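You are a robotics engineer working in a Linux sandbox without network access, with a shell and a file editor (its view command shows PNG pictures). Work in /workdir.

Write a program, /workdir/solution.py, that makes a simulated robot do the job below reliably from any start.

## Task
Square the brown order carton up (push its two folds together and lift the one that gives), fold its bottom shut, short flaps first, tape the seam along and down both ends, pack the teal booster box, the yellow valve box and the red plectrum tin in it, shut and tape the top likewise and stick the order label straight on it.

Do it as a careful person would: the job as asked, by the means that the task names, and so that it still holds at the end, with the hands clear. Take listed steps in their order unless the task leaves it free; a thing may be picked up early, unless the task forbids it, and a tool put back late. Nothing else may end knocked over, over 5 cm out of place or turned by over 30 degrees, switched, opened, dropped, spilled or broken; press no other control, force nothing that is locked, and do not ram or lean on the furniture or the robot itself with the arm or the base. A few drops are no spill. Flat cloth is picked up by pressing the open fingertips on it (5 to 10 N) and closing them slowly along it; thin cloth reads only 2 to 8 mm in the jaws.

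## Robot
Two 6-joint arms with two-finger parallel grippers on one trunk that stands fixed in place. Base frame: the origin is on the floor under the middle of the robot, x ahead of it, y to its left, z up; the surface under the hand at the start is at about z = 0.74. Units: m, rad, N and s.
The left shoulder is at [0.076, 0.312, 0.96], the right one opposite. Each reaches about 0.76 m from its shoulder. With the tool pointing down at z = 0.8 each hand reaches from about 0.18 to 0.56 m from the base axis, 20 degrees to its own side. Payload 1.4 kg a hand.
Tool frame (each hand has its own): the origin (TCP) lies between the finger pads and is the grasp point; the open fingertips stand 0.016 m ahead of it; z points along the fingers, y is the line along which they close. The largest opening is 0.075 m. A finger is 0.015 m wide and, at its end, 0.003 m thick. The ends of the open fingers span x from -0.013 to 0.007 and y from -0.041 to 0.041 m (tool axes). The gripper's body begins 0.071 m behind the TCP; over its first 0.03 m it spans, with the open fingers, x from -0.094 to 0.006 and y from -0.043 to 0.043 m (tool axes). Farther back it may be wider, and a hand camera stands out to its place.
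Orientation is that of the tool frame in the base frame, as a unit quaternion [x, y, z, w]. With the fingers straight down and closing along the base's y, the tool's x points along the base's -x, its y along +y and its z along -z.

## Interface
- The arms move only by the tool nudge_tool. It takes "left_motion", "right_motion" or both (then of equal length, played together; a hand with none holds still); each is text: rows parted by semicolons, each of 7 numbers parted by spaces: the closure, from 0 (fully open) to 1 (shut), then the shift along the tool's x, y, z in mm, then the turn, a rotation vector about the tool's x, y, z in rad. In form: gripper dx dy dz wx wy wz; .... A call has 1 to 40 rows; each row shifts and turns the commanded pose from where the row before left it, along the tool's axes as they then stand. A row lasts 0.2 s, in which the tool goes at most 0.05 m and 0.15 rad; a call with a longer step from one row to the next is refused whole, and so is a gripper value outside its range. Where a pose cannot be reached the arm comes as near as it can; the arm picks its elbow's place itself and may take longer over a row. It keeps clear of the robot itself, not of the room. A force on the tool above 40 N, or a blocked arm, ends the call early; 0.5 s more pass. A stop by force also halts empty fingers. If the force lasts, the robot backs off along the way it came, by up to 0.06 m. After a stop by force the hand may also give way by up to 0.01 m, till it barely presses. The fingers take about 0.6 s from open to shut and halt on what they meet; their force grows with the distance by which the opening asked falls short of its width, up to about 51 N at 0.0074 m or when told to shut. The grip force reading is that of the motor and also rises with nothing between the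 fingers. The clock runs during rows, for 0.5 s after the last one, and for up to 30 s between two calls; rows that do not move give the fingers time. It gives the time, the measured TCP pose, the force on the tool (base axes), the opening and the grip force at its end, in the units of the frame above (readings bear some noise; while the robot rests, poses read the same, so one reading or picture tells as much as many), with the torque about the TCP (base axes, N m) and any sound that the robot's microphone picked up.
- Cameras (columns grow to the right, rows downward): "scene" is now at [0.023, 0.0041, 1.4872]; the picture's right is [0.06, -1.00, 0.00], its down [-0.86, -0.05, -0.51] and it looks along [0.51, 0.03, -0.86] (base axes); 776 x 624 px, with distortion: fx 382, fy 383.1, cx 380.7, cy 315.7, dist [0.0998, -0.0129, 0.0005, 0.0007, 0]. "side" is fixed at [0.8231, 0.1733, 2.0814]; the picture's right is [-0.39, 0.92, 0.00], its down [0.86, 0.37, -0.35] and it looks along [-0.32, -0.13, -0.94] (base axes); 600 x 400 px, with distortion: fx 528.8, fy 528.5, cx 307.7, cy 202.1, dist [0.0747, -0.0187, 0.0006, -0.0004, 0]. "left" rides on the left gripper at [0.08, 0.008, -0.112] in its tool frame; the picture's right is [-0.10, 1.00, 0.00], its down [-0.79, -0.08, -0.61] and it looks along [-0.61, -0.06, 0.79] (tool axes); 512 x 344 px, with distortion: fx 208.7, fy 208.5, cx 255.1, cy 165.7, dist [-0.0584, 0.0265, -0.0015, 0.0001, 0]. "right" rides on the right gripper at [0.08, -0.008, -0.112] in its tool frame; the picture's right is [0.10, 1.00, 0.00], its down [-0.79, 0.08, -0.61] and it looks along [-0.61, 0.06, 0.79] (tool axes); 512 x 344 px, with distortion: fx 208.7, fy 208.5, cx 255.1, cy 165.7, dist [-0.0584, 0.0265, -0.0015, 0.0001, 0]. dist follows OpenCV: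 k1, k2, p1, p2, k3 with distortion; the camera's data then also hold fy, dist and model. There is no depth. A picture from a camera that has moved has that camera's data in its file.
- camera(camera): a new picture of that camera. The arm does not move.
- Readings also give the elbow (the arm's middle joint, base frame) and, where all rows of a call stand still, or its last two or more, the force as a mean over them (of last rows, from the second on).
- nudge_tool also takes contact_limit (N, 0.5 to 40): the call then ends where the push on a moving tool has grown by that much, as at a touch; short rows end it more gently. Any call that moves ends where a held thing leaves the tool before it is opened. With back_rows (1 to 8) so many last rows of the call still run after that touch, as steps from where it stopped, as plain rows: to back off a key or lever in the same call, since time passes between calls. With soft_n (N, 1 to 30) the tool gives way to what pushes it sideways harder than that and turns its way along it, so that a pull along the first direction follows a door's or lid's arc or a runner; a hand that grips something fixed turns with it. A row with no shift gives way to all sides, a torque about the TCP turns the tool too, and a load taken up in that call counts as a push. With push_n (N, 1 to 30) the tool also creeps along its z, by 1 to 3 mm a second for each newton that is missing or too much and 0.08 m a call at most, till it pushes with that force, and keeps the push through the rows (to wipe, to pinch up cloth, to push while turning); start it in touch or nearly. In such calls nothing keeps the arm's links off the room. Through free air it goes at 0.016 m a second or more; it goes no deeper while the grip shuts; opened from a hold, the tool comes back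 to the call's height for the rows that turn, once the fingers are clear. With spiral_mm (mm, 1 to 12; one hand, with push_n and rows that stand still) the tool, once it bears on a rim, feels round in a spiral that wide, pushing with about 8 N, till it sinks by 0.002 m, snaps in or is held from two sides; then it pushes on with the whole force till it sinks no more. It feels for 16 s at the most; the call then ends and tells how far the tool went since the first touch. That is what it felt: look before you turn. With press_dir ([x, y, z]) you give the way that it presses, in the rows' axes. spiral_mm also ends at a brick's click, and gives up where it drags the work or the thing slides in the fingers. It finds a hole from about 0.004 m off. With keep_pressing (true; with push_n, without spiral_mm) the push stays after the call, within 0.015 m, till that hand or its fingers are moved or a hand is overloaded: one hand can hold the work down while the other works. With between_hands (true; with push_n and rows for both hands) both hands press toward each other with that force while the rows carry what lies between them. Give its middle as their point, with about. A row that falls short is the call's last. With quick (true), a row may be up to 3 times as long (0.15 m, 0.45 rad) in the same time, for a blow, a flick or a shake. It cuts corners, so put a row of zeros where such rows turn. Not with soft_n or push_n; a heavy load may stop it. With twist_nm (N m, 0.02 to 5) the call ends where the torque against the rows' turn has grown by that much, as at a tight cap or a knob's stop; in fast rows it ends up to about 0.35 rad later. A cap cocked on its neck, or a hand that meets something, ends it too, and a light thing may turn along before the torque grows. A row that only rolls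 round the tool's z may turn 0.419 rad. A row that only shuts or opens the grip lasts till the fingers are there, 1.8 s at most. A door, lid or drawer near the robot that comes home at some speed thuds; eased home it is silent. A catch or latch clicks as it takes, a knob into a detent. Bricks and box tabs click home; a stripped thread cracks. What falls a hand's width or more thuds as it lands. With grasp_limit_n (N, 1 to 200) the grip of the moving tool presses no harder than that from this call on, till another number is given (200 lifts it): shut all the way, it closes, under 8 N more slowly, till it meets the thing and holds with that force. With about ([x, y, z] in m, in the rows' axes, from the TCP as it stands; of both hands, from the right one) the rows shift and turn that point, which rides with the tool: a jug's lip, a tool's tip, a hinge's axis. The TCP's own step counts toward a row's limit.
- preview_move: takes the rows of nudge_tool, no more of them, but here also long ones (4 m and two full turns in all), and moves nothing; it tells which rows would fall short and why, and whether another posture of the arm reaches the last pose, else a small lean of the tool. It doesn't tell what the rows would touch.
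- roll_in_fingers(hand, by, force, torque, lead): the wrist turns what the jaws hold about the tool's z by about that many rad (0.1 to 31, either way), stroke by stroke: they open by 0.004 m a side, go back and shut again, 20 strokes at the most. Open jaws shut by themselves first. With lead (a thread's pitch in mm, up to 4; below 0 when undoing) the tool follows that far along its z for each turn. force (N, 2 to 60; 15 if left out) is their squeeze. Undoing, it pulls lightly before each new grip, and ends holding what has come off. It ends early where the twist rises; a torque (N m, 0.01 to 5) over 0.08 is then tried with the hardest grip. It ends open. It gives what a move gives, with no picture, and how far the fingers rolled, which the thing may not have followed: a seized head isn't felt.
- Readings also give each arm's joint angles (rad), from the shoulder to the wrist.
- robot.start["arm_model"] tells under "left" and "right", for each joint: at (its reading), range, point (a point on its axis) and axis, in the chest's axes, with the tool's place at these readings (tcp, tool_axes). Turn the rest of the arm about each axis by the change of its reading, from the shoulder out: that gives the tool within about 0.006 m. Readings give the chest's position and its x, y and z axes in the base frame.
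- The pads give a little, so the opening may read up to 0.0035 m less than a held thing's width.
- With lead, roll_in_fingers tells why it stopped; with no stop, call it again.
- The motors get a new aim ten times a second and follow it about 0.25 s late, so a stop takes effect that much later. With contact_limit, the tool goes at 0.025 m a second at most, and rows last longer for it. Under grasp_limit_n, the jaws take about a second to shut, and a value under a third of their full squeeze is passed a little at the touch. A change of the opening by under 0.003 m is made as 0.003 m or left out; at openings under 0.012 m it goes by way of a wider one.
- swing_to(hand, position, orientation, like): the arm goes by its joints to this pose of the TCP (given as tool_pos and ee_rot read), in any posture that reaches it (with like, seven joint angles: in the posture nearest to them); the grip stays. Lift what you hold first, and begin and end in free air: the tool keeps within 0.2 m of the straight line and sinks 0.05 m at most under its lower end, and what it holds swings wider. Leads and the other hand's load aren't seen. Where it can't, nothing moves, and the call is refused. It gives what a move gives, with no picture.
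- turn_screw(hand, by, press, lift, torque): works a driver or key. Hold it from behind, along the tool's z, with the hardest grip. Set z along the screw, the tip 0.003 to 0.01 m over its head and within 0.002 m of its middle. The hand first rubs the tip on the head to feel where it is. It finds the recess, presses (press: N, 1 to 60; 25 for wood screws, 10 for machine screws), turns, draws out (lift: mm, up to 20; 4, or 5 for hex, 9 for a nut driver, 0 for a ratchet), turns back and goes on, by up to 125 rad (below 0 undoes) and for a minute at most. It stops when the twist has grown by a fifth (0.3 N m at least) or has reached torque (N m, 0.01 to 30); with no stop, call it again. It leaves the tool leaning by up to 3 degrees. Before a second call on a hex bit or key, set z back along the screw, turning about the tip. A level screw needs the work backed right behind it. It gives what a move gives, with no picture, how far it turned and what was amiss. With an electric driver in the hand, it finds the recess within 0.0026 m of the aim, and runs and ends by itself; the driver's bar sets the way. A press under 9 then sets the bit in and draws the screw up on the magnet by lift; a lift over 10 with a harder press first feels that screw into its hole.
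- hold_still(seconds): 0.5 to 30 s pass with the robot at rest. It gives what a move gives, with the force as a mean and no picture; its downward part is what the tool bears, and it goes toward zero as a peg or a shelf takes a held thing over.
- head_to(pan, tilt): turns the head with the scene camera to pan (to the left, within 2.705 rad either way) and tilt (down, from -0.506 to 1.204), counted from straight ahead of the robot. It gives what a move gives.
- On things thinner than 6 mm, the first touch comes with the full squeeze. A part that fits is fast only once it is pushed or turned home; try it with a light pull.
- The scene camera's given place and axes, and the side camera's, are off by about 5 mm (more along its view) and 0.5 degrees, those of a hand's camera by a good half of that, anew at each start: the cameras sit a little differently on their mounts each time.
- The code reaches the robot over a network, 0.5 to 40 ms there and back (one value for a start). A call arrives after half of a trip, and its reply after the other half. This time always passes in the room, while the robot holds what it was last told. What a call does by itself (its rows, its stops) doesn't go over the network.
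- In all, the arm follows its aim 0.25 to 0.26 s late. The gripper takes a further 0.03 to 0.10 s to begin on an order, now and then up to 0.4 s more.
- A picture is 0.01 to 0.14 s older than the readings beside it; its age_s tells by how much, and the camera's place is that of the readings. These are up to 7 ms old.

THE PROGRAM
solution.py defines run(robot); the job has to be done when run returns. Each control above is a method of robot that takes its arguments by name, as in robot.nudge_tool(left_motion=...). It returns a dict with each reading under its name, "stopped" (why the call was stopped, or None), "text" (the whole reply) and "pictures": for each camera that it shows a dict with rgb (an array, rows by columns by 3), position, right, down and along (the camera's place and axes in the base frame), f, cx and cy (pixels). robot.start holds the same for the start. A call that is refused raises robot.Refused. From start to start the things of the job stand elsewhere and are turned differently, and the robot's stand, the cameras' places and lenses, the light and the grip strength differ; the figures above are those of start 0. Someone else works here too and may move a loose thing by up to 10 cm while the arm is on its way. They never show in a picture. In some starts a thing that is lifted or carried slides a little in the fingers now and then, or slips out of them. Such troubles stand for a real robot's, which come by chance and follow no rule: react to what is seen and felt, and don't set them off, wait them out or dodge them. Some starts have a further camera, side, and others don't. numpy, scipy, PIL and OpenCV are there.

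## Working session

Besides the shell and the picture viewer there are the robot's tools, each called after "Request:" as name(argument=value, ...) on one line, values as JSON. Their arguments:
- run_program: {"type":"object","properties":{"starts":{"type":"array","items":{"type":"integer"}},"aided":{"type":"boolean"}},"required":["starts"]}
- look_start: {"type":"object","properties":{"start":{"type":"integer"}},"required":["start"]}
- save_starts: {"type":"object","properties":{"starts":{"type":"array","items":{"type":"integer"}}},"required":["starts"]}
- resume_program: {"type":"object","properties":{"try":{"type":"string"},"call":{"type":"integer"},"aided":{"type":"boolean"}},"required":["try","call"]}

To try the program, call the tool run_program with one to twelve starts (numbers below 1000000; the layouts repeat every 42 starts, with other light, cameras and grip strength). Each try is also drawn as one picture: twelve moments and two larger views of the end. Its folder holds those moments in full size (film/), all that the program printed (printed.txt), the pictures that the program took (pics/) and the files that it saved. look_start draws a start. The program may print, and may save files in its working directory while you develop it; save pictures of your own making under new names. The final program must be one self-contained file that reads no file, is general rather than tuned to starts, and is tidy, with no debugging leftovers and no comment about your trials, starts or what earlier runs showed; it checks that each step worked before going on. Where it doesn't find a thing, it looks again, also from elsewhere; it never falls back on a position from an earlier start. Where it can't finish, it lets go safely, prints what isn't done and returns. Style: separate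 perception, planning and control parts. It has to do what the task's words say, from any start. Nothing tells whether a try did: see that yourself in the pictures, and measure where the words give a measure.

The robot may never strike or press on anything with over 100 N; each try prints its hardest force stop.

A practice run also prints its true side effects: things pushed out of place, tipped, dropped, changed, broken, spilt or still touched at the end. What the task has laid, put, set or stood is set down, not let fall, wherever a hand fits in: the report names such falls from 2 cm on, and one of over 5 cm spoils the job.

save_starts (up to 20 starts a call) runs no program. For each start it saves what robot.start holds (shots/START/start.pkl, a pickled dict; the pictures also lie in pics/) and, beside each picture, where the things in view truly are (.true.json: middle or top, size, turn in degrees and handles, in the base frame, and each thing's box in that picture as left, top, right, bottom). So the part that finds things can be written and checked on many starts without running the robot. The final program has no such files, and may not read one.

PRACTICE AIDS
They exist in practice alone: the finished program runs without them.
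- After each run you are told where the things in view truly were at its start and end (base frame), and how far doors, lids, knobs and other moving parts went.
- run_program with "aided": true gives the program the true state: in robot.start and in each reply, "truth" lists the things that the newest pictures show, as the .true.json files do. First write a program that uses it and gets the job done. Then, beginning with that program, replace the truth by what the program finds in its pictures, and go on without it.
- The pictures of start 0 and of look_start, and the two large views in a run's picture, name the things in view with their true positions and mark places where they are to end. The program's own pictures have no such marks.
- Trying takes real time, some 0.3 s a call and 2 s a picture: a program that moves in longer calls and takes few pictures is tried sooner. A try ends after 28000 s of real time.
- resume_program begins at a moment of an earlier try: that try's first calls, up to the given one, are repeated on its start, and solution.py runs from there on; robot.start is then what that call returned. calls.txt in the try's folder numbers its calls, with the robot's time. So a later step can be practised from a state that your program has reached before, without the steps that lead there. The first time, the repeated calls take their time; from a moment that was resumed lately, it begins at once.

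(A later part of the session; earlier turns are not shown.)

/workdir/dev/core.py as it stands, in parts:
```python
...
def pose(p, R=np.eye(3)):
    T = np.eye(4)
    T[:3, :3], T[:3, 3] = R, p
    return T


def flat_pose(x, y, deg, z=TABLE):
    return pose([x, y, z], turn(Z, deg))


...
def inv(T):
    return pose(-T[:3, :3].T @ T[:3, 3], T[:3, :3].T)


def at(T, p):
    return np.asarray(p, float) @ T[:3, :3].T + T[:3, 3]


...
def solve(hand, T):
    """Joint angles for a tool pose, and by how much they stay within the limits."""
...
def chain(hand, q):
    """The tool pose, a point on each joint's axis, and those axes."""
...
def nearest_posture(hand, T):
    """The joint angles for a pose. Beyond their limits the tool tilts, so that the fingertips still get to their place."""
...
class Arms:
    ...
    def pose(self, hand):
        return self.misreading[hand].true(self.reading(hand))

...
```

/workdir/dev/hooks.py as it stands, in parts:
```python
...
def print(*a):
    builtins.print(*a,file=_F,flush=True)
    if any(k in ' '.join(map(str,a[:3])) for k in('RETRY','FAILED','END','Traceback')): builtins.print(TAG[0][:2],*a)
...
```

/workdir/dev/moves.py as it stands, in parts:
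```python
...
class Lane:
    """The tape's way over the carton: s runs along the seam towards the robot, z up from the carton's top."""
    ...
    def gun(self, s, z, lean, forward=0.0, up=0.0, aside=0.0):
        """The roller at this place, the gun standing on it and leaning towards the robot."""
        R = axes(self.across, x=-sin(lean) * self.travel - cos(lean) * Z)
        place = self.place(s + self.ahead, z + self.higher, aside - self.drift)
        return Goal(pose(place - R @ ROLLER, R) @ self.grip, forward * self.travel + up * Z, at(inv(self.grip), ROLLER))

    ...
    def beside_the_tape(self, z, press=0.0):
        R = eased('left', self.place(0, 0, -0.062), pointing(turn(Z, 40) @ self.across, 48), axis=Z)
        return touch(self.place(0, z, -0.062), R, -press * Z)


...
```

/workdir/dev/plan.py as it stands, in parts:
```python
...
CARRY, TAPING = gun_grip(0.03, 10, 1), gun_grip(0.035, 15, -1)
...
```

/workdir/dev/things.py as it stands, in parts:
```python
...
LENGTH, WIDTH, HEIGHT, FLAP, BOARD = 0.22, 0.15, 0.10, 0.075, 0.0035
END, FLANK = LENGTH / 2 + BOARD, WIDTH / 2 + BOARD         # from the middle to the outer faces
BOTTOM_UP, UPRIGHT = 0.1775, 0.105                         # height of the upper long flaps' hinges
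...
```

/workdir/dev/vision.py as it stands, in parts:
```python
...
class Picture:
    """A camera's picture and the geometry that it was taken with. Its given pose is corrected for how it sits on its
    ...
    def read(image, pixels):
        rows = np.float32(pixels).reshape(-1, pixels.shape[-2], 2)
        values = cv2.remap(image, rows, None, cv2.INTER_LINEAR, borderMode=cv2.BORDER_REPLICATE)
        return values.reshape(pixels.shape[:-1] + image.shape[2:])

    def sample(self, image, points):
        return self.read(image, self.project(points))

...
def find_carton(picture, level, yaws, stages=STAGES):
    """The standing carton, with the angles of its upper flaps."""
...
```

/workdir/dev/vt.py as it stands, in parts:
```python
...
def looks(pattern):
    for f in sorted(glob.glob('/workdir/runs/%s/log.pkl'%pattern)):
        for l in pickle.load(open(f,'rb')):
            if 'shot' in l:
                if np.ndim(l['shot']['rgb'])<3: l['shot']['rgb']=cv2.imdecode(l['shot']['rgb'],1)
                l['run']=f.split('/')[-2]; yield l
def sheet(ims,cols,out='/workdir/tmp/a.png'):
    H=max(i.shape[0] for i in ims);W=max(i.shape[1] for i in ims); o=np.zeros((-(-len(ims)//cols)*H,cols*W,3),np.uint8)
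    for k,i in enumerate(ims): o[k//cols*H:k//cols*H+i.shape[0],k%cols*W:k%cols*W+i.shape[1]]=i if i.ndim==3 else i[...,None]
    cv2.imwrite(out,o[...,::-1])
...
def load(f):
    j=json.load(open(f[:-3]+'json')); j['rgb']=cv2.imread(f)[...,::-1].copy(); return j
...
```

View /workdir/tmp/a.png

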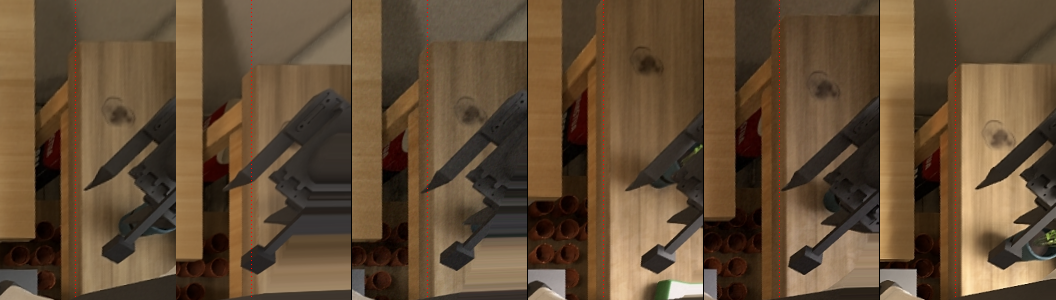

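```bash
cd /workdir; grep -n "RETRY\|^[0-9]*:" runs/083_start8/detail.txt | tr '\n' ';' | cut -c1-1500; echo; awk '/^5:/{f=1} f{print} /RETRY/{if(f)exit}' runs/083_start8/detail.txt | cut -c1-150 | tail -24; echo; awk '/^5:/{f=1} f{print} /RETRY/{if(f)exit}' runs/083_start31/detail.txt | cut -c1-150 | tail -18
```

```text
1:0:finding the things 0.0 real 0;15:1:squaring the carton up 93.3 real 209;34:2:standing the carton on end 157.2 real 322;41:3:folding the short flaps of the bottom 190.6 real 384;47:4:folding the long flaps of the bottom 254.6 real 487;69:5:taping the bottom 346.0 real 632;113:   RETRY 454.6 the tape gun is stuck;117:   RETRY 484.5 the tape gun is not to be seen;164:6:turning the carton over 629.0 real 1216;180:7:packing the teal booster box 675.2 real 1319;191:8:packing the yellow valve box 720.3 real 1403;206:9:packing the red plectrum tin 758.9 real 1483;221:10:folding the short flaps of the top 797.0 real 1562;230:11:folding the long flaps of the top 878.1 real 1691;251:12:taping the top 970.4 real 1836;255:   RETRY 986.0 the hand missed the tape gun;298:   RETRY 1114.0 the tape tore;341:   RETRY 1237.5 the tape tore;345:   RETRY 1256.8 the hand missed the tape gun;348:   RETRY 1279.1 the hand missed the tape gun;352:   RETRY 1300.8 the hand missed the tape gun;

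   -0.117 0.014 416.6 [-113   -2   12] 1 F [1.3 1.1 0.8] L [ -3   0 -20]
   -0.116 0.017 417.6 [-97   0  15] -1 F [0.2 1.6 1.3] L [ -3   0 -20]
   -0.093 0.012 419.3 [-89   2  12] 3 F [-0.4 -1.1 -5.9] L [ -3   0 -20] rip
   -0.035 0.012 421.9 [-38   0  11] 8 F [ 0.  -0.5 -6. ] L [ -3   0 -20] rip, rip
   0.005 0.012 432.8 [1 6 8] 24 F [ 0.1 -0.6 -5.7] L [ -1   0 -20] rip, rip
   0.035 0.012 435.5 [31  7  6] 39 F [-0.7 -1.8 -6.5] L [ -1   0 -20] rip, rip
   0.060 0.012 437.9 [57  2  5] 48 F [ 0.2 -0.6 -4.5] L [ -1   0 -20] rip
   > held_gun 437.9 [ 8 -5  5] err [-1  2 -2] 0.885
   0.075 0.012 439.4 [71 -1 10] 50 F [-0.  -0.9 -5.3] L [ -1   0 -20] rip
   0.090 0.012 440.6 [88 -2 10] 49 F [ 0.1 -0.4 -4.6] L [ -1   0 -20] rip
   0.100 0.012 441.7 [97 -1 11] 51 F [ 0.3 -0.4 -3.1] L [ -1   0 -20]
   0.105 0.012 442.6 [101  -1  11] 51 F [ 0.4 -0.1 -3.6] L [ -1   0 -20] rip
   0.110 0.012 443.6 [108  -1  11] 50 F [-0.  -0.6 -3.7] L [ -1   0 -20]
   0.115 0.012 444.5 [109   2  11] 50 F [ 0.8 -0.1 -2.8] L [ -1   0 -20]
   0.120 0.012 445.5 [111   5  11] 50 F [ 0.4 -1.  -3.2] L [ -1   0 -20]
   0.125 0.012 446.4 [112   7  11] 50 F [ 0.  -1.7 -3.4] L [ -1   0 -20]
   0.130 0.012 447.3 [114   9  10] 50 F [-0.3 -2.7 -3. ] L [ -1   1 -21]
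   0.135 0.012 448.3 [114  11  11] 50 F [-0.7 -4.  -3. ] L [ -1   1 -21]
   0.140 0.012 449.2 [115  13  11] 50 F [-0.2 -3.8 -2.5] L [ -1   1 -21]
   0.145 0.012 450.1 [115  15  11] 50 F [ 0.5 -3.5 -1.8] L [ -1   1 -21]
   0.150 0.012 451.1 [116  17  11] 50 F [ 0.9 -3.5 -1.2] L [ -2   1 -21]
   0.126 -0.014 453.2 [87 10 12] 61 F [-2.  -1.3 -3.3] L [ -2   1 -21]
   0.126 -0.035 454.6 [73 17 10] 65 F [-2.6 -1.5 -5.9] L [ -1   1 -21] rip
   RETRY 454.6 the tape gun is stuck

   -0.035 0.012 456.8 [-46   1  11] 9 F [ 0.7 -0.  -5.6] L [ -3   0 -19] rip, rip
   0.005 0.012 467.6 [2 5 9] 24 F [ 0.1 -0.6 -6.1] L [ -1   1 -20] rip
   0.035 0.012 470.3 [33  7  7] 38 F [-1.  -1.6 -6.9] L [ -1   1 -20] rip, rip
   0.060 0.012 472.7 [55  3  5] 49 F [ 0.2 -0.4 -5.2] L [ -1   1 -20] rip
   > held_gun 472.7 [ 7 -4  5] err [-3  1 -2] 0.79
   0.075 0.012 474.1 [71  0 10] 50 F [-0.4 -1.1 -6.1] L [ -1   1 -20] rip
   0.090 0.012 475.3 [84 -3 10] 50 F [ 1.3  0.8 -3.9] L [ -1   1 -20] rip
   0.100 0.012 476.4 [97 -1 10] 50 F [ 0.3 -0.3 -3.1] L [ -1   1 -20] rip
   0.105 0.012 477.3 [101   0  10] 51 F [ 0.4 -0.1 -3.5] L [ -1   1 -20]
   0.110 0.012 478.2 [103   0  10] 50 F [ 1.2  0.7 -3. ] L [ -1   1 -20]
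   0.115 0.012 479.2 [105   3  10] 51 F [ 1.3  0.6 -3.2] L [ -1   1 -20]
   0.120 0.012 480.1 [107   5  10] 50 F [ 1.2  0.2 -3.3] L [ -1   1 -20]
   0.125 0.012 481.0 [107   8  10] 51 F [ 1.  -0.6 -3.5] L [ -1   1 -21]
   0.130 0.012 481.9 [107  11   9] 51 F [ 0.9 -1.6 -3.5] L [ -1   1 -21]
   0.135 0.012 482.9 [106  13  10] 52 F [ 1.5 -1.8 -3.3] L [ -1   1 -21]
   0.140 0.012 483.8 [105  15   9] 52 F [ 3.1 -0.9 -2.2] L [ -1   1 -21]
   0.145 0.012 484.7 [104  17   9] 53 F [ 4.3 -0.3 -1.4] L [ -1   1 -21]
   RETRY 484.7 the tape gun is stuck
```

```bash
cd /workdir; cat > tmp/t3.py <<'E'
exec(open('/workdir/dev/vt.py').read())
for d in sorted(glob.glob('/workdir/runs/083*')):
    L=pickle.load(open(d+'/log.pkl','rb'))
    for st in ('5:','12'):
        best=None
        for l in L:
            if 'goal' in l and l['step'][:2]==st:
                s=l['state']; R=pose(s['right_tool_pos'],Rotation.from_quat(s['right_ee_rot']).as_matrix()); q=solve('right',R)[0]
                if best is None or q[0]>best[0][0]: best=(q,l['t'],chain('right',q)[1],solve('right',l['aim']['right'])[0],s['right_wrist_force'])
        if best: print(d[-7:],st,best[1],best[0].round(2),'aim',best[3][0].round(3),'elbow',best[2][2],'4th',best[2][3],'wr',best[2][4],np.round(best[4]))
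E
python3 tmp/t3.py; grep -h "^   spot" runs/083*/detail.txt
```

```text
_start1 5: 550.1 [ 1.53  0.16  2.3  -0.59  2.42 -0.82] aim 1.504 elbow [ 0.062 -0.237  1.221] 4th [ 0.07  -0.036  1.068] wr [0.073 0.034 1.047] [-3.  3.  0.]
_start1 12 1069.3 [ 1.52  0.32  2.39 -0.84  2.37 -0.82] aim 1.5 elbow [ 0.065 -0.197  1.211] 4th [ 0.073 -0.04   1.013] wr [0.076 0.031 0.991] [-2.  2.  0.]
start10 5: 541.9 [ 1.48 -0.09  2.52 -0.66  2.32 -0.74] aim 1.453 elbow [ 0.06  -0.304  1.223] 4th [ 0.079 -0.1    1.076] wr [ 0.085 -0.028  1.061] [-6.  2.  0.]
start17 5: 490.1 [ 1.6   0.25  2.14 -0.61  2.38 -0.78] aim 1.591 elbow [ 0.057 -0.214  1.216] 4th [ 0.051 -0.003  1.077] wr [0.049 0.069 1.062] [-3.  2.  1.]
_start2 5: 642.0 [ 1.64  0.26  2.14 -0.64  2.38 -0.8 ] aim 1.617 elbow [ 0.054 -0.212  1.215] 4th [ 0.04  -0.003  1.076] wr [0.035 0.07  1.062] [-3.  1. -0.]
_start2 12 1113.7 [ 1.62  0.39  2.25 -0.89  2.29 -0.83] aim 1.599 elbow [ 0.054 -0.179  1.204] 4th [ 0.045 -0.01   1.017] wr [0.041 0.063 1.004] [-3.  2.  1.]
start20 5: 474.2 [ 1.53  0.21  2.21 -0.62  2.34 -0.81] aim 1.511 elbow [ 0.063 -0.226  1.218] 4th [ 0.071 -0.018  1.076] wr [0.074 0.054 1.059] [-4.  2.  0.]
start20 12 984.5 [ 1.56  0.31  2.39 -0.92  2.31 -0.81] aim 1.53 elbow [ 0.061 -0.2    1.212] 4th [ 0.064 -0.041  1.016] wr [0.065 0.031 1.   ] [-4.  2.  1.]
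start28 5: 511.1 [ 1.55  0.27  2.17 -0.62  2.37 -0.83] aim 1.526 elbow [ 0.061 -0.21   1.215] 4th [ 0.065 -0.006  1.066] wr [0.066 0.066 1.048] [-3.  2.  1.]
start28 12 961.2 [ 1.55  0.34  2.23 -0.74  2.33 -0.83] aim 1.526 elbow [ 0.062 -0.192  1.209] 4th [ 0.066 -0.01   1.034] wr [0.068 0.062 1.015] [-2.  2. -1.]
_start3 5: 447.6 [ 1.62  0.27  2.16 -0.61  2.34 -0.84] aim 1.597 elbow [ 0.056 -0.21   1.215] 4th [ 0.046 -0.005  1.068] wr [0.042 0.066 1.049] [-2.  2. -0.]
_start3 12 899.9 [ 1.6   0.38  2.26 -0.8   2.28 -0.84] aim 1.574 elbow [ 0.057 -0.183  1.206] 4th [ 0.051 -0.011  1.021] wr [0.049 0.06  1.002] [-5.  1.  0.]
start31 5: 735.5 [ 1.45  0.25  2.19 -0.58  2.29 -0.83] aim 1.426 elbow [ 0.07  -0.215  1.216] 4th [ 0.095 -0.013  1.067] wr [0.104 0.057 1.046] [-4.  2.  0.]
start31 12 1241.9 [ 1.46  0.42  2.28 -0.79  2.31 -0.84] aim 1.438 elbow [ 0.074 -0.172  1.201] 4th [ 0.092 -0.014  1.005] wr [0.1   0.055 0.98 ] [-3.  3. -0.]
start41 5: 380.6 [-0.04  1.03  1.1   0.88  1.53 -0.01] aim -0.043 elbow [ 0.306 -0.31   1.096] 4th [ 0.546 -0.32   1.017] wr [ 0.555 -0.321  0.943] [ 0. -0.  3.]
_start5 5: 468.0 [ 1.55  0.21  2.24 -0.62  2.31 -0.79] aim 1.53 elbow [ 0.062 -0.226  1.219] 4th [ 0.066 -0.023  1.069] wr [0.068 0.049 1.051] [-4.  4. -0.]
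_start5 12 936.0 [ 1.54  0.38  2.31 -0.87  2.28 -0.78] aim 1.52 elbow [ 0.064 -0.183  1.206] 4th [ 0.069 -0.022  1.012] wr [0.071 0.05  0.994] [-4.  3.  0.]
_start7 5: 474.6 [ 1.52  0.29  2.12 -0.55  2.38 -0.76] aim 1.5 elbow [ 0.065 -0.206  1.213] 4th [0.075 0.003 1.073] wr [0.078 0.074 1.052] [-2.  3. -1.]
_start7 12 986.8 [ 1.52  0.36  2.31 -0.84  2.3  -0.77] aim 1.497 elbow [ 0.066 -0.186  1.207] 4th [ 0.074 -0.022  1.015] wr [0.078 0.049 0.995] [-3.  3. -0.]
_start8 5: 586.9 [ 1.59  0.33  2.1  -0.63  2.44 -0.79] aim 1.563 elbow [ 0.058 -0.194  1.21 ] 4th [0.053 0.012 1.064] wr [0.051 0.084 1.047] [-4.  2.  0.]
_start8 12 1074.0 [ 1.55  0.36  2.24 -0.81  2.35 -0.84] aim 1.529 elbow [ 0.063 -0.188  1.208] 4th [ 0.067 -0.009  1.03 ] wr [0.068 0.063 1.015] [-1.  2. -0.]
   spot [ 0.43 -0.05] -36.0 crosswise [ 0.4  -0.05] -95.0
   spot [ 0.45 -0.1 ] -36.0 crosswise [ 0.42 -0.1 ] -100.0
   spot [0.415 0.005] -31.375 crosswise [0.39 0.01] -95.0
   spot [0.425 0.035] -27.625 crosswise [0.39 0.04] -95.0
   spot [ 0.43 -0.02] -34.5 crosswise [ 0.4  -0.02] -95.0
   spot [0.43 0.  ] -32.0 crosswise [ 0.4 -0. ] -95.0
   spot [0.41 0.04] -27.0 crosswise [0.39 0.04] -95.0
   spot [ 0.45 -0.02] -34.5 crosswise [ 0.42 -0.02] -100.0
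   spot [ 0.485 -0.035] -36.0 crosswise [ 0.46 -0.04] -105.0
   spot [ 0.425 -0.01 ] -33.25 crosswise [ 0.4  -0.01] -95.0
   spot [ 0.43  -0.005] -32.625 crosswise [ 0.4  -0.01] -95.0
   spot [ 0.425 -0.02 ] -34.5 crosswise [ 0.4  -0.02] -95.0
```

```bash
cd /workdir; cat > tmp/t3.py <<'E'
exec(open('/workdir/dev/vt.py').read())
exec(open('/workdir/dev/plan.py').read()); exec(open('/workdir/dev/moves.py').read())
def seg(p,a,b):
    t=np.clip((p-a)@(b-a)/((b-a)@(b-a)),0,1); return np.linalg.norm(p-a-t*(b-a)),t
for d in sorted(glob.glob('/workdir/runs/083*')):
    L=pickle.load(open(d+'/log.pkl','rb'))
    for st in ('5:','12'):
        rows=[]
        for l in L:
            if 'goal' in l and l['step'][:2]==st:
                s=l['state']; rd=lambda h:pose(s[h+'_tool_pos'],Rotation.from_quat(s[h+'_ee_rot']).as_matrix())
                R=rd('right'); q=solve('right',R)[0]
                if q[0]<1.3 or l['goal']['left'][1][2]>-10: continue
                G=R@inv(TAPING); P=chain('left',solve('left',rd('left'))[0])[1]; pts=list(P[:5])+[at(rd('left'),(-.044,0,-.08))]
                res=[]
                for nm,p in (('end',at(G,(-.06,0,0))),('body',at(R,(-.09,0,-.08))),('cam',at(R,(.08,0,-.112)))):
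                    k=min(range(5),key=lambda k:seg(p,pts[k],pts[k+1])[0]); res.append((seg(p,pts[k],pts[k+1])[0],nm,k,seg(p,pts[k],pts[k+1])[1]))
                rows.append((min(res),l['t'],at(G,(-.06,0,0)),P[3],P[4],solve('left',rd('left'))[0]))
        if rows:
            r=min(rows,key=lambda r:r[0][0]); print(d[-7:],st,r[1],'%.3f %s %d %.2f'%r[0],*r[2:5],r[5].round(2))
E
python3 tmp/t3.py; grep -h "> carton " runs/083_start31/detail.txt | sed -n 5,14p | cut -c1-100
```

```text
_start1 5: 547.1 0.094 end 1 0.69 [0.161 0.154 1.09 ] [0.419 0.104 1.151] [0.447 0.089 1.083] [ 0.5   0.56  1.39  0.76  0.94 -0.87]
_start1 12 1066.7 0.113 end 1 0.47 [0.16  0.156 1.016] [0.418 0.116 1.077] [0.446 0.101 1.011] [ 0.48  0.61  1.61  0.49  0.95 -0.86]
start10 5: 539.0 0.117 end 1 0.90 [0.171 0.094 1.113] [0.459 0.053 1.151] [0.485 0.037 1.084] [ 0.55  0.85  0.9   0.97  1.01 -0.8 ]
start17 5: 487.2 0.067 end 1 0.66 [0.127 0.199 1.115] [0.4   0.153 1.153] [0.429 0.14  1.086] [ 0.41  0.4   1.61  0.7   0.99 -0.93]
_start2 5: 638.9 0.077 end 1 0.63 [0.107 0.203 1.116] [0.397 0.186 1.15 ] [0.424 0.177 1.081] [ 0.33  0.35  1.7   0.71  0.92 -0.92]
_start2 12 1111.2 0.084 end 1 0.35 [0.102 0.201 1.04 ] [0.393 0.203 1.076] [0.421 0.195 1.008] [ 0.28  0.42  1.91  0.41  0.93 -0.88]
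start20 5: 471.2 0.072 end 1 0.70 [0.155 0.182 1.107] [0.424 0.129 1.152] [0.453 0.116 1.085] [ 0.44  0.52  1.43  0.73  0.96 -0.9 ]
start20 12 982.0 0.106 end 1 0.45 [0.137 0.163 1.033] [0.404 0.133 1.075] [0.436 0.117 1.01 ] [ 0.45  0.54  1.73  0.37  0.99 -0.82]
start28 5: 508.2 0.076 end 1 0.61 [0.145 0.193 1.092] [0.413 0.16  1.151] [0.441 0.148 1.084] [ 0.38  0.44  1.56  0.71  0.91 -0.87]
start28 12 959.0 0.093 end 1 0.54 [0.161 0.18  1.057] [0.412 0.167 1.077] [0.441 0.157 1.01 ] [ 0.36  0.52  1.75  0.44  0.92 -0.86]
_start3 5: 444.8 0.082 end 1 0.55 [0.11  0.199 1.095] [0.367 0.188 1.151] [0.398 0.177 1.084] [ 0.35  0.24  1.83  0.61  0.97 -0.91]
_start3 12 898.6 0.092 end 1 0.29 [0.111 0.195 1.019] [0.366 0.196 1.079] [0.397 0.186 1.013] [ 0.33  0.34  2.02  0.31  0.99 -0.89]
start31 5: 597.3 0.063 end 2 0.11 [0.242 0.185 1.118] [0.47  0.145 1.154] [0.493 0.136 1.084] [ 0.36  0.68  1.18  0.94  0.93 -0.99]
start31 12 1236.6 0.102 end 1 0.63 [0.203 0.166 1.043] [0.451 0.138 1.078] [0.476 0.127 1.01 ] [ 0.39  0.68  1.48  0.6   0.96 -0.9 ]
_start5 5: 465.0 0.086 end 1 0.64 [0.142 0.179 1.097] [0.398 0.141 1.153] [0.429 0.127 1.087] [ 0.44  0.41  1.59  0.66  0.98 -0.89]
_start5 12 933.5 0.096 end 1 0.38 [0.142 0.184 1.021] [0.398 0.156 1.079] [0.429 0.142 1.013] [ 0.4   0.48  1.8   0.39  0.98 -0.9 ]
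_start7 5: 471.7 0.066 end 1 0.66 [0.166 0.197 1.095] [0.423 0.143 1.153] [0.448 0.132 1.084] [ 0.41  0.5   1.47  0.79  0.94 -0.92]
_start7 12 984.3 0.100 end 1 0.43 [0.157 0.18  1.022] [0.412 0.15  1.079] [0.439 0.138 1.011] [ 0.4   0.54  1.72  0.47  0.96 -0.84]
_start8 5: 451.1 0.054 end 1 0.87 [0.176 0.193 1.15 ] [0.447 0.137 1.15 ] [0.469 0.128 1.08 ] [ 0.4   0.6   1.32  0.9   0.9  -1.02]
_start8 12 1198.3 0.079 end 1 0.44 [0.154 0.193 1.023] [0.442 0.14  1.077] [0.465 0.13  1.008] [ 0.4   0.65  1.54  0.6   0.94 -0.96]
   > carton 313.0 [440 -29] -37 93 93 3 57 err [-3 -1] 0.0 90 fb=53 lw=87 sup 0.72
   > carton 357.9 [445 -24] -39 93 96 54 57 err [-3 -2] -0.7 90 fb=53 lw=87 sup 0.72
   > carton 404.7 [453 -15] -36 93 96 54 57 err [-1 -1] -0.0 90 fb=53 lw=88 sup 0.76
   > carton 519.7 [465  -4] -36 93 93 90 90 err [-5  1] 0.3 90 lb=94 lw=88 sup 0.7
   > carton 633.4 [469   3] -36 93 93 90 90 err [-4  1] 0.2 90 lb=94 lw=88 sup 0.7
   > carton 655.9 [451 -17] -35 93 93 90 90 err [-5  1] -0.1 90 lw=88 sup 0.69
   > carton 770.8 [452 -18] -35 93 93 90 90 err [-6  1] -0.0 90 lw=88 sup 0.7
   > carton 770.8 [451 -18] -35 93 93 90 90 err [-6  0] -0.0 90 lw=88 sup 0.7
   > carton 816.1 [426   1] -30 3 0 0 0 err [ 6 -1] 0.5 90  sup 0.87
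   > carton 816.1 [426   1] -29 3 0 0 0 err [6 0] 0.5 90  sup 0.88
```

```bash
cd /workdir; cat > tmp/t4.py <<'E'
exec(open('/workdir/dev/vt.py').read())
exec(open('/workdir/dev/plan.py').read()); exec(open('/workdir/dev/moves.py').read())
def seg(p,a,b):
    t=np.clip((p-a)@(b-a)/((b-a)@(b-a)),0,1); return np.linalg.norm(p-a-t*(b-a))
def ev(x,y,d,level=BOTTOM_UP):
    l=Lane(flat_pose(x,y,d),level); P=chain('left',nearest_posture('left',l.beside_the_tape(0).T))[1]
    Ts=[l.gun(l.WALL,z,a).T for z,a in((.012,50),(-.014,54),(-l.tail-.005,54))]
    g=min(seg(at(T@inv(TAPING),(-.06,0,0)),P[k],P[k+1]) for T in Ts for k in(1,2))
    q=[solve('right',T) for T in Ts]
    return g,max(a[0][0] for a in q),min(a[1] for a in q),solve('right', l.gun(-0.15, 0.04, 3).T)[1]
for x in(.405,.43,.45,.485):
    print('x',x)
    for y in(-.1,-.06,-.02,.02,.06):
        print('  y %5.2f'%y,*['| %d: %3.0f %.2f %.2f %.2f'%(d,1000*ev(x,y,d)[0],*ev(x,y,d)[1:]) for d in(-36,-31,-26,-21,-16)])
E
python3 tmp/t4.py
```

```text
x 0.405
  y -0.10 | -36: 128 1.63 0.54 0.55 | -31: 156 1.66 0.43 0.42 | -26: 181 1.68 0.32 0.28 | -21: 205 1.70 0.23 0.13 | -16: 228 1.71 0.15 -0.02
  y -0.06 | -36: 106 1.62 0.66 0.58 | -31: 135 1.64 0.57 0.45 | -26: 165 1.66 0.45 0.31 | -21: 190 1.68 0.34 0.17 | -16: 213 1.68 0.24 0.03
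  y -0.02 | -36:  79 1.61 0.67 0.57 | -31: 109 1.63 0.72 0.45 | -26: 139 1.65 0.59 0.31 | -21: 168 1.66 0.47 0.18 | -16: 195 1.66 0.36 0.03
  y  0.02 | -36:  50 1.61 0.67 0.54 | -31:  79 1.63 0.74 0.42 | -26: 108 1.64 0.75 0.29 | -21: 138 1.65 0.62 0.15 | -16: 169 1.65 0.50 0.01
  y  0.06 | -36:  20 1.61 0.67 0.49 | -31:  48 1.62 0.74 0.36 | -26:  77 1.63 0.82 0.23 | -21: 106 1.64 0.78 0.10 | -16: 136 1.64 0.65 -0.16
x 0.43
  y -0.10 | -36: 118 1.54 0.53 0.41 | -31: 146 1.55 0.42 0.27 | -26: 172 1.56 0.31 0.13 | -21: 197 1.56 0.22 -0.02 | -16: 220 1.54 0.14 -0.18
  y -0.06 | -36:  97 1.54 0.69 0.43 | -31: 127 1.56 0.56 0.30 | -26: 155 1.56 0.44 0.16 | -21: 181 1.56 0.33 0.02 | -16: 205 1.55 0.24 -0.16
  y -0.02 | -36:  72 1.54 0.73 0.43 | -31: 102 1.56 0.72 0.30 | -26: 131 1.57 0.59 0.16 | -21: 161 1.56 0.47 0.02 | -16: 187 1.55 0.36 -0.16
  y  0.02 | -36:  44 1.55 0.73 0.40 | -31:  73 1.56 0.80 0.27 | -26: 103 1.57 0.75 0.14 | -21: 133 1.57 0.62 -0.00 | -16: 162 1.55 0.49 -0.16
  y  0.06 | -36:  14 1.55 0.73 0.35 | -31:  43 1.56 0.80 0.22 | -26:  71 1.57 0.88 0.08 | -21: 101 1.57 0.78 -0.16 | -16: 131 1.56 0.65 -0.20
x 0.45
  y -0.10 | -36: 111 1.47 0.54 0.29 | -31: 138 1.47 0.42 0.15 | -26: 165 1.47 0.31 0.01 | -21: 190 1.45 0.22 -0.16 | -16: 214 1.41 0.14 -0.30
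  y -0.06 | -36:  91 1.48 0.69 0.32 | -31: 120 1.49 0.56 0.18 | -26: 148 1.49 0.44 0.04 | -21: 174 1.47 0.33 -0.16 | -16: 199 1.44 0.24 -0.26
  y -0.02 | -36:  66 1.49 0.79 0.31 | -31:  96 1.50 0.72 0.18 | -26: 126 1.50 0.59 0.04 | -21: 155 1.49 0.47 -0.16 | -16: 181 1.46 0.36 -0.25
  y  0.02 | -36:  40 1.50 0.78 0.28 | -31:  69 1.51 0.86 0.15 | -26:  98 1.51 0.75 0.01 | -21: 128 1.50 0.62 -0.16 | -16: 158 1.48 0.50 -0.27
  y  0.06 | -36:  11 1.50 0.77 0.23 | -31:  39 1.51 0.85 0.10 | -26:  68 1.51 0.87 -0.14 | -21:  98 1.51 0.78 -0.18 | -16: 128 1.49 0.65 -0.33
x 0.485
  y -0.10 | -36:  98 1.34 0.55 0.08 | -31: 129 1.33 0.44 -0.16 | -26: 154 1.31 0.33 -0.21 | -21: 179 1.27 0.24 -0.37 | -16: 204 1.19 0.16 -0.53
  y -0.06 | -36:  79 1.37 0.71 0.10 | -31: 108 1.37 0.58 -0.09 | -26: 136 1.35 0.46 -0.18 | -21: 162 1.32 0.35 -0.33 | -16: 188 1.27 0.26 -0.49
  y -0.02 | -36:  56 1.39 0.87 0.10 | -31:  87 1.39 0.73 -0.13 | -26: 115 1.38 0.60 -0.18 | -21: 144 1.36 0.49 -0.33 | -16: 170 1.32 0.38 -0.48
  y  0.02 | -36:  32 1.41 0.86 0.07 | -31:  61 1.41 0.86 -0.16 | -26:  91 1.40 0.76 -0.21 | -21: 121 1.38 0.63 -0.35 | -16: 150 1.35 0.52 -0.50
  y  0.06 | -36:   6 1.42 0.85 0.02 | -31:  34 1.43 0.92 -0.16 | -26:  64 1.42 0.86 -0.26 | -21:  93 1.41 0.79 -0.40 | -16: 123 1.38 0.67 -0.55
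```

```bash
cd /workdir; sed -n 251,275p runs/083_start8/detail.txt | cut -c1-150; sed -n 299,312p runs/083_start8/detail.txt | cut -c1-150; for s in 1 2 3 5 7 20 28 31; do awk '/^12:/{f=1} f{print}' runs/083_start$s/detail.txt | grep -A7 "  higher" | cut -c1-75 | grep -v "held_gun\|ahead" | awk '{printf "%s %s %s %s %s %s|", $1,$2,$4,$5,$6,$7} END{print ""}' | cut -c1-260; done
```

```text
12:taping the top 970.4 real 1836
   > carton 970.4 [432 -13] -34 90 99 54 51 err [ 4 -1] 0.7 90  sup 0.81
   > gun_at_hand 982.5 [ 477 -434  769] 55 err [0 0 0] 1 1.0
   width 0.0
   RETRY 986.0 the hand missed the tape gun
   > gun 996.1 [ 497 -432  769] 60 err [-4  2  0] -1 0.975
   > gun_at_hand 1005.3 [ 500 -433  768] 61 err [-1  1 -1] 0 1.0
   width 0.0218
   top 1023.5 [-82  62   2] 2 F [-0.3 -0.8 -5.3] L [ -3   0 -20]
   higher -0.01
   > held_gun 1026.0 [ 2 -4 10] err [ 4 -3  5] 0.61
   -0.150 -0.040 1029.5 [-147    1  -45] 2 F [-0.2 -0.  -0.7] L [ -3   0 -20]
   -0.126 -0.040 1031.2 [-124    0  -51] 2 F [6.2 2.8 2.2] L [ -3   0 -20] rip
   ahead -0.005
   -0.126 -0.020 1032.5 [-120   -3  -29] 2 F [6.  4.3 4.1] L [ -3   0 -20] snap, rip
   -0.126 -0.014 1033.5 [-120   -1  -25] 1 F [5.  4.2 3.9] L [ -3   0 -20]
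   -0.126 -0.004 1034.7 [-124    3  -20] 2 F [2.  3.9 3.3] L [ -3   0 -20]
   -0.126 -0.001 1035.7 [-123    3  -18] 1 F [2.  3.6 3. ] L [ -3   0 -20]
   -0.124 0.002 1036.6 [-123    1  -15] 2 F [2.1 3.8 3.3] L [ -3   0 -20]
   -0.122 0.005 1037.5 [-123    0  -12] 2 F [2.2 3.7 2.8] L [ -3   0 -20]
   -0.121 0.008 1038.5 [-123    0   -7] 2 F [2.4 3.5 2.9] L [ -3   0 -20]
   -0.119 0.011 1039.4 [-123    0   -5] 2 F [2.4 3.6 2.9] L [ -3   0 -20]
   -0.117 0.014 1040.4 [-123   -1   -1] 2 F [2.5 3.6 2.9] L [ -3   0 -20]
   -0.116 0.017 1041.3 [-120   -3    7] 2 F [2.3 3.4 2.2] L [ -3   0 -20]
   -0.116 0.020 1042.2 [-117   -2   10] 2 F [2.1 3.9 2.6] L [ -3   0 -20]
   > gun_at_hand 1128.5 [ 476 -432  769] 55 err [0 1 0] 0 1.0
   width 0.0218
   top 1146.8 [-80  61   2] 2 F [-0.3 -0.1 -4.6] L [ -5   0 -23]
   higher -0.01
   > held_gun 1149.4 [-8  1 10] err [-6  0  5] 0.719
   -0.150 -0.040 1152.8 [-149    1  -45] 3 F [0.  0.7 0.1] L [ -5   0 -23]
   -0.126 -0.040 1154.5 [-113    3  -55] 0 F [5.3 2.2 2.2] L [ -5   0 -23] rip
   ahead 0.0063
   -0.126 -0.020 1155.9 [-118   -3  -28] 1 F [5.6 2.9 2.2] L [ -5   0 -23] snap, rip
   -0.126 -0.014 1156.8 [-119   -2  -22] 1 F [4.7 3.2 2.8] L [ -5   0 -23]
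   -0.126 -0.004 1158.0 [-123    1  -18] 2 F [1.7 3.8 2.7] L [ -5   0 -23]
   -0.126 -0.001 1158.9 [-122    1  -17] 2 F [1.7 4.  2.9] L [ -5   0 -23]
   -0.124 0.002 1159.8 [-122    2  -15] 1 F [1.8 3.4 2.6] L [ -5   0 -23]
   -0.122 0.005 1160.9 [-122    2  -13] 2 F [2.  3.3 2.9] L [ -5   0 -23]
higher -0.0026    |-0.150 -0.040 [-143 3 -35] 2|-0.126 -0.040 [-118 3 -45] 1|-0.126 -0.020 [-118 -2 -21] 1|-0.126 -0.014 [-119 -2 -16] 1|-0.126 -0.004 [-122 0 -8] 2|
higher -0.0039    |-0.150 -0.040 [-150 1 -35] 3|-0.126 -0.040 [-116 1 -47] 0|-0.126 -0.020 [-119 -3 -22] 1|-0.126 -0.014 [-120 -3 -16] 1|-0.126 -0.004 [-123 1 -9] 2|
higher -0.0029    |-0.150 -0.040 [-149 0 -33] 3|-0.126 -0.040 [-117 3 -49] 0|-0.126 -0.020 [-118 -1 -25] 1|-0.126 -0.014 [-119 -1 -19] 1|-0.126 -0.004 [-122 1 -11] 1|
higher -0.0068    |-0.150 -0.040 [-147 1 -36] 2|-0.126 -0.040 [-116 1 -47] 0|-0.126 -0.020 [-119 0 -24] 0|-0.126 -0.014 [-119 -1 -17] 0|-0.126 -0.004 [-122 0 -13] 1|
higher -0.0052    |-0.150 -0.040 [-146 2 -32] 2|-0.126 -0.040 [-117 3 -46] 0|-0.126 -0.020 [-118 -2 -23] 1|-0.126 -0.014 [-119 -2 -17] 1|-0.126 -0.004 [-122 -2 -9] 1|
higher -0.0033    |-0.150 -0.040 [-150 3 -34] 3|-0.126 -0.040 [-117 2 -49] 0|-0.126 -0.020 [-118 -2 -24] 1|-0.126 -0.014 [-120 -2 -21] 1|-0.126 -0.004 [-123 -1 -13] 1|
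higher -0.0076    |-0.150 -0.040 [-146 1 -38] 3|-0.126 -0.040 [-127 1 -45] 2|-0.126 -0.020 [-120 -2 -26] 2|-0.126 -0.014 [-121 -2 -20] 2|-0.126 -0.004 [-124 2 -13] 2|
higher -0.0049    |-0.150 -0.040 [-149 5 -40] 3|-0.126 -0.040 [-124 3 -50] 1|-0.126 -0.020 [-119 0 -31] 1|-0.126 -0.014 [-120 0 -23] 1|-0.126 -0.004 [-123 2 -15] 1|
```

```bash
cd /workdir; for s in 7 31; do awk '/^12:/{f=1} f{print}' runs/083_start$s/detail.txt | grep -A12 "  higher" | cut -c1-100; done; sed -n 276,297p runs/083_start8/detail.txt | cut -c1-100 | awk 'NR%2==1'; python3 - <<'E'
exec(open('/workdir/dev/vt.py').read())
P=[l for l in looks('083_start8') if l['cam']=='scene' and 1020<l['t']<1300]
print([(l['t'],l['what']) for l in P])
im=[cv2.resize(l['shot']['rgb'][150:400,300:560],None,fx=2,fy=2,interpolation=cv2.INTER_CUBIC) for l in P if l['what'] in('held_gun','carton')]
sheet([im[0],im[1],im[2]],3)
E
```

```text
   higher -0.0052
   > held_gun 940.2 [-6  4  5] err [-3  1  5] 0.689
   -0.150 -0.040 943.7 [-146    2  -32] 2 F [-0.4 -2.3 -2.4] L [ -3   0 -20]
   -0.126 -0.040 945.5 [-117    3  -46] 0 F [ 5.7 -0.9 -0.1] L [ -3   0 -20] rip
   ahead 0.0015
   -0.126 -0.020 946.8 [-118   -2  -23] 1 F [ 5.5 -0.3  1.4] L [ -3   0 -20] rip
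   -0.126 -0.014 947.8 [-119   -2  -17] 1 F [4.5 0.2 1.8] L [ -3   0 -20]
   -0.126 -0.004 948.9 [-122   -2   -9] 1 F [1.1 0.9 1.7] L [ -3   0 -20] rip
   -0.126 -0.001 949.9 [-122   -1   -7] 1 F [1.1 1.  1.9] L [ -3   0 -20]
   -0.124 0.002 950.8 [-122    0   -1] 1 F [1.3 0.6 1.3] L [ -3   0 -20]
   -0.122 0.005 951.8 [-119    1    5] 1 F [ 1.3 -0.3  0. ] L [ -3   0 -20]
   -0.121 0.008 952.7 [-116    1    8] 1 F [ 1.2 -0.4 -0.5] L [ -3   0 -20]
   -0.119 0.011 953.7 [-115    0   10] 1 F [ 1.2 -0.5 -0.7] L [ -3   0 -20]
   higher -0.0049
   > held_gun 1193.9 [13 16  5] err [ 2 -3  5] 0.638
   -0.150 -0.040 1197.3 [-149    5  -40] 3 F [-0.2 -1.8 -1.5] L [ -3   0 -20]
   -0.126 -0.040 1199.0 [-124    3  -50] 1 F [ 6.1 -0.1  1.6] L [ -3   0 -20] rip
   ahead -0.0054
   -0.126 -0.020 1200.3 [-119    0  -31] 1 F [5.8 0.7 3.5] L [ -3   0 -20] rip
   -0.126 -0.014 1201.2 [-120    0  -23] 1 F [4.9 0.8 3. ] L [ -3   0 -20]
   -0.126 -0.004 1202.4 [-123    2  -15] 1 F [1.6 0.5 1.8] L [ -3   0 -20]
   -0.126 -0.001 1203.3 [-123    2  -12] 1 F [1.6 0.1 1.6] L [ -3   0 -20]
   -0.124 0.002 1204.2 [-122    2  -10] 1 F [1.7 0.  1.3] L [ -3   0 -20]
   -0.122 0.005 1205.2 [-123   -1   -8] 1 F [1.8 0.5 2. ] L [ -3   0 -20]
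   -0.121 0.008 1206.1 [-122   -1   -3] 2 F [1.9 0.5 1.7] L [ -3   0 -20]
   -0.119 0.011 1207.0 [-119   -3    5] 2 F [1.7 0.2 1. ] L [ -3   0 -20]
   -0.116 0.023 1043.2 [-112   -3   15] 1 F [1.5 3.8 2.1] L [ -3   0 -20]
   -0.093 0.012 1045.9 [-94  -2  13] 4 F [-0.5  0.3 -6.2] L [ -3   0 -20] rip
   0.005 0.012 1059.3 [ 1  1 13] 25 F [ 1.5  3.7 -3.1] L [ -1   1 -20] rip, rip
   0.060 0.012 1064.2 [55  5 11] 49 F [ 0.7  0.8 -6.5] L [ -1   1 -20] rip
   0.075 0.012 1066.0 [68  5 10] 50 F [ 0.5  0.7 -6.8] L [ -1   1 -20] rip
   0.100 0.012 1068.3 [94  3 11] 51 F [-0.2 -0.2 -5.1] L [ -1   1 -20] rip
   0.110 0.012 1070.1 [102   0  10] 51 F [ 0.3  0.2 -5. ] L [ -1   1 -20]
   0.120 0.012 1072.0 [129   4 -13] 48 F [-1.6 -1.4 -2.2] L [ -1   1 -20]
   0.126 -0.035 1075.3 [119   2 -45] 55 F [-5.4 -0.2 -0.5] L [ -1   1 -20] rip
   0.126 -0.045 1078.2 [118  -3 -54] 45 F [-3.8  0.  -1. ] L [ -1   1 -20]
   > gun 1114.0 [ 473 -431  769] 54 err [-3  2  0] -1 0.987
[(1026.0, 'held_gun'), (1064.2, 'held_gun'), (1114.0, 'gun'), (1114.0, 'carton'), (1120.8, 'carton'), (1120.8, 'gun'), (1140.4, 'carton_has_moved'), (1149.4, 'held_gun'), (1187.8, 'held_gun'), (1237.5, 'gun'), (1237.5, 'carton'), (1245.0, 'carton'), (1245.0, 'gun'), (1267.3, 'carton'), (1267.3, 'gun'), (1289.2, 'carton'), (1289.2, 'gun')]
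```

View /workdir/tmp/a.png

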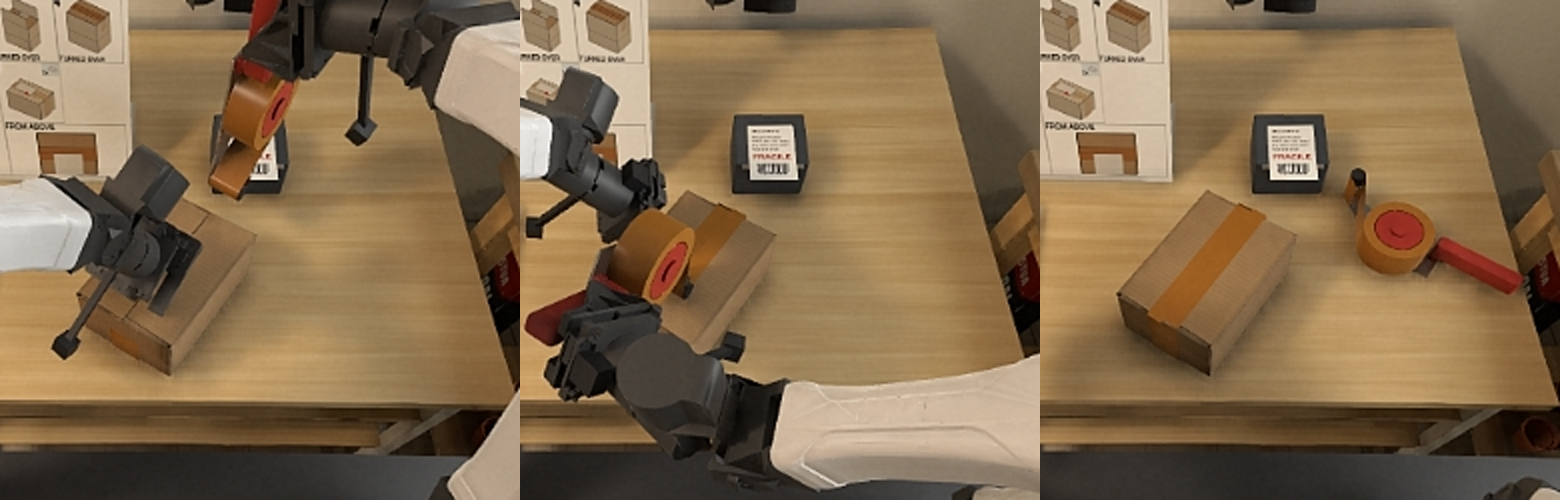

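```bash
cd /workdir; grep -n "snap" runs/083_start*/detail.txt | awk '{print $1,$2,$3,$4,$5,$6,$7,$8}' | sed 's/runs.083_//;s/.detail.txt//' | cut -c1-70 | column -c 200; sed -n 275,279p runs/083_start8/detail.txt | cut -c1-110;  sed -n 313,322p runs/083_start8/detail.txt | cut -c1-110
```

```text
   -0.116 0.020 1042.2 [-117   -2   10] 2 F [2.1 3.9 2.6] L [ -3   0 -20]
   -0.116 0.023 1043.2 [-112   -3   15] 1 F [1.5 3.8 2.1] L [ -3   0 -20]
   -0.116 0.026 1044.1 [-97   1  16] -1 F [0.3 3.4 1.4] L [ -3   0 -20]
   -0.093 0.012 1045.9 [-94  -2  13] 4 F [-0.5  0.3 -6.2] L [ -3   0 -20] rip
   -0.035 0.012 1048.4 [-49  -3  14] 11 F [ 1.1  3.1 -3.8] L [ -3   0 -20] rip, rip
   -0.121 0.008 1161.8 [-122    1  -10] 2 F [2.1 3.2 2.7] L [ -5   0 -23]
   -0.119 0.011 1162.8 [-122    0   -6] 2 F [2.2 3.2 2.8] L [ -5   0 -23]
   -0.117 0.014 1163.7 [-122    0   -2] 2 F [2.3 2.9 2.7] L [ -5   0 -23]
   -0.116 0.017 1164.7 [-119   -2    6] 2 F [2.1 2.8 1.9] L [ -5   0 -23]
   -0.116 0.020 1165.6 [-117   -2    9] 2 F [1.9 3.3 2.2] L [ -5   0 -23]
   -0.116 0.023 1166.5 [-114    0   13] 2 F [1.7 2.9 2.1] L [ -5   0 -23]
   -0.116 0.026 1167.5 [-101    2   16] 0 F [0.7 2.3 1. ] L [ -5   0 -23]
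   -0.093 0.012 1169.2 [-91  -5  13] 4 F [-0.5  0.6 -6.4] L [ -5   0 -23] rip
   -0.035 0.012 1171.8 [-48  -5  11] 10 F [ 0.7  2.5 -4.3] L [ -5   0 -23] rip
   0.005 0.012 1182.6 [-1  2  9] 25 F [ 1.8  4.  -2.1] L [ -2   1 -20] rip, ripbash: column: command not found
```

```bash
cd /workdir; grep -n "snap" runs/083_start*/detail.txt | awk '{printf "%s %s %s %s; ", $1,$2,$3,$4}' | sed 's/runs.083_//g;s/.detail.txt//g'; echo; grep -c "" runs/083_start8/calls.txt; grep -n "snap" runs/083_start8/calls.txt | head -3 | cut -c1-200; sed -n 255,297p runs/083_start8/detail.txt | grep -c rip
```

```text
start1:122: 0.126 -0.060 553.5; start1:250: 0.126 -0.045 1072.7; start10:130: 0.126 -0.060 545.1; start17:118: 0.126 -0.060 493.5; start2:130: 0.126 -0.060 645.3; start2:255: 0.126 -0.045 1117.0; start20:107: 0.126 -0.060 477.5; start20:242: 0.126 -0.045 987.8; start28:113: 0.126 -0.060 514.5; start28:241: 0.126 -0.045 965.5; start3:109: 0.126 -0.060 451.0; start3:204: -0.126 -0.040 859.1; start3:232: 0.126 -0.045 904.4; start31:196: 0.126 -0.060 738.7; start31:334: 0.126 -0.045 1243.7; start5:106: 0.126 -0.060 471.3; start5:231: 0.126 -0.045 939.3; start7:105: 0.126 -0.060 477.9; start7:227: 0.126 -0.045 990.2; start8:265: -0.126 -0.020 1032.5; start8:293: 0.126 -0.045 1076.5; start8:295: 0.126 -0.045 1079.6; start8:307: -0.126 -0.020 1155.9; start8:336: 0.126 -0.045 1200.8; start8:338: 0.126 -0.045 1203.9; 
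1134
12
```

```bash
cd /workdir; cat > tmp/t5.py <<'E'
exec(open('/workdir/dev/vt.py').read())
rows=[]
for s in (1,2,3,5,7,8,20,28,31):
    Ls=[l for l in looks('083_start%d'%s) if l['cam']=='scene' and l['what']=='carton']
    sel=[[l for l in Ls if l['tag'][:2]=='5:'][-1],[l for l in Ls if l['tag'][:2]=='11'][-1],[l for l in Ls if l['tag'][:2]=='12'][1 if s==8 else -1]]
    col=[]
    for l,level in zip(sel,(BOTTOM_UP,UPRIGHT,UPRIGHT)):
        P=Picture(l['shot'],l['mount']); C=find_carton(P,level,(-60,0,8)).pose
        g=np.array([[[-END,y,level+BOARD/2-z] for y in np.arange(.06,-.06,-.001)] for z in np.arange(-.015,.125,.001)])
        a=P.sample(P.rgb,at(C,g)); a=np.clip((a/np.percentile(a[25:115],90))*200,0,255).astype(np.uint8).copy()
        a[15:126:10,:6]=255; a[65,:14]=(255,0,0); col.append(a)
    rows.append(np.vstack(col))
im=np.hstack(rows); sheet([cv2.resize(im,None,fx=1.4,fy=1.4)],1)
E
python3 tmp/t5.py
```

```text
(no output)
```

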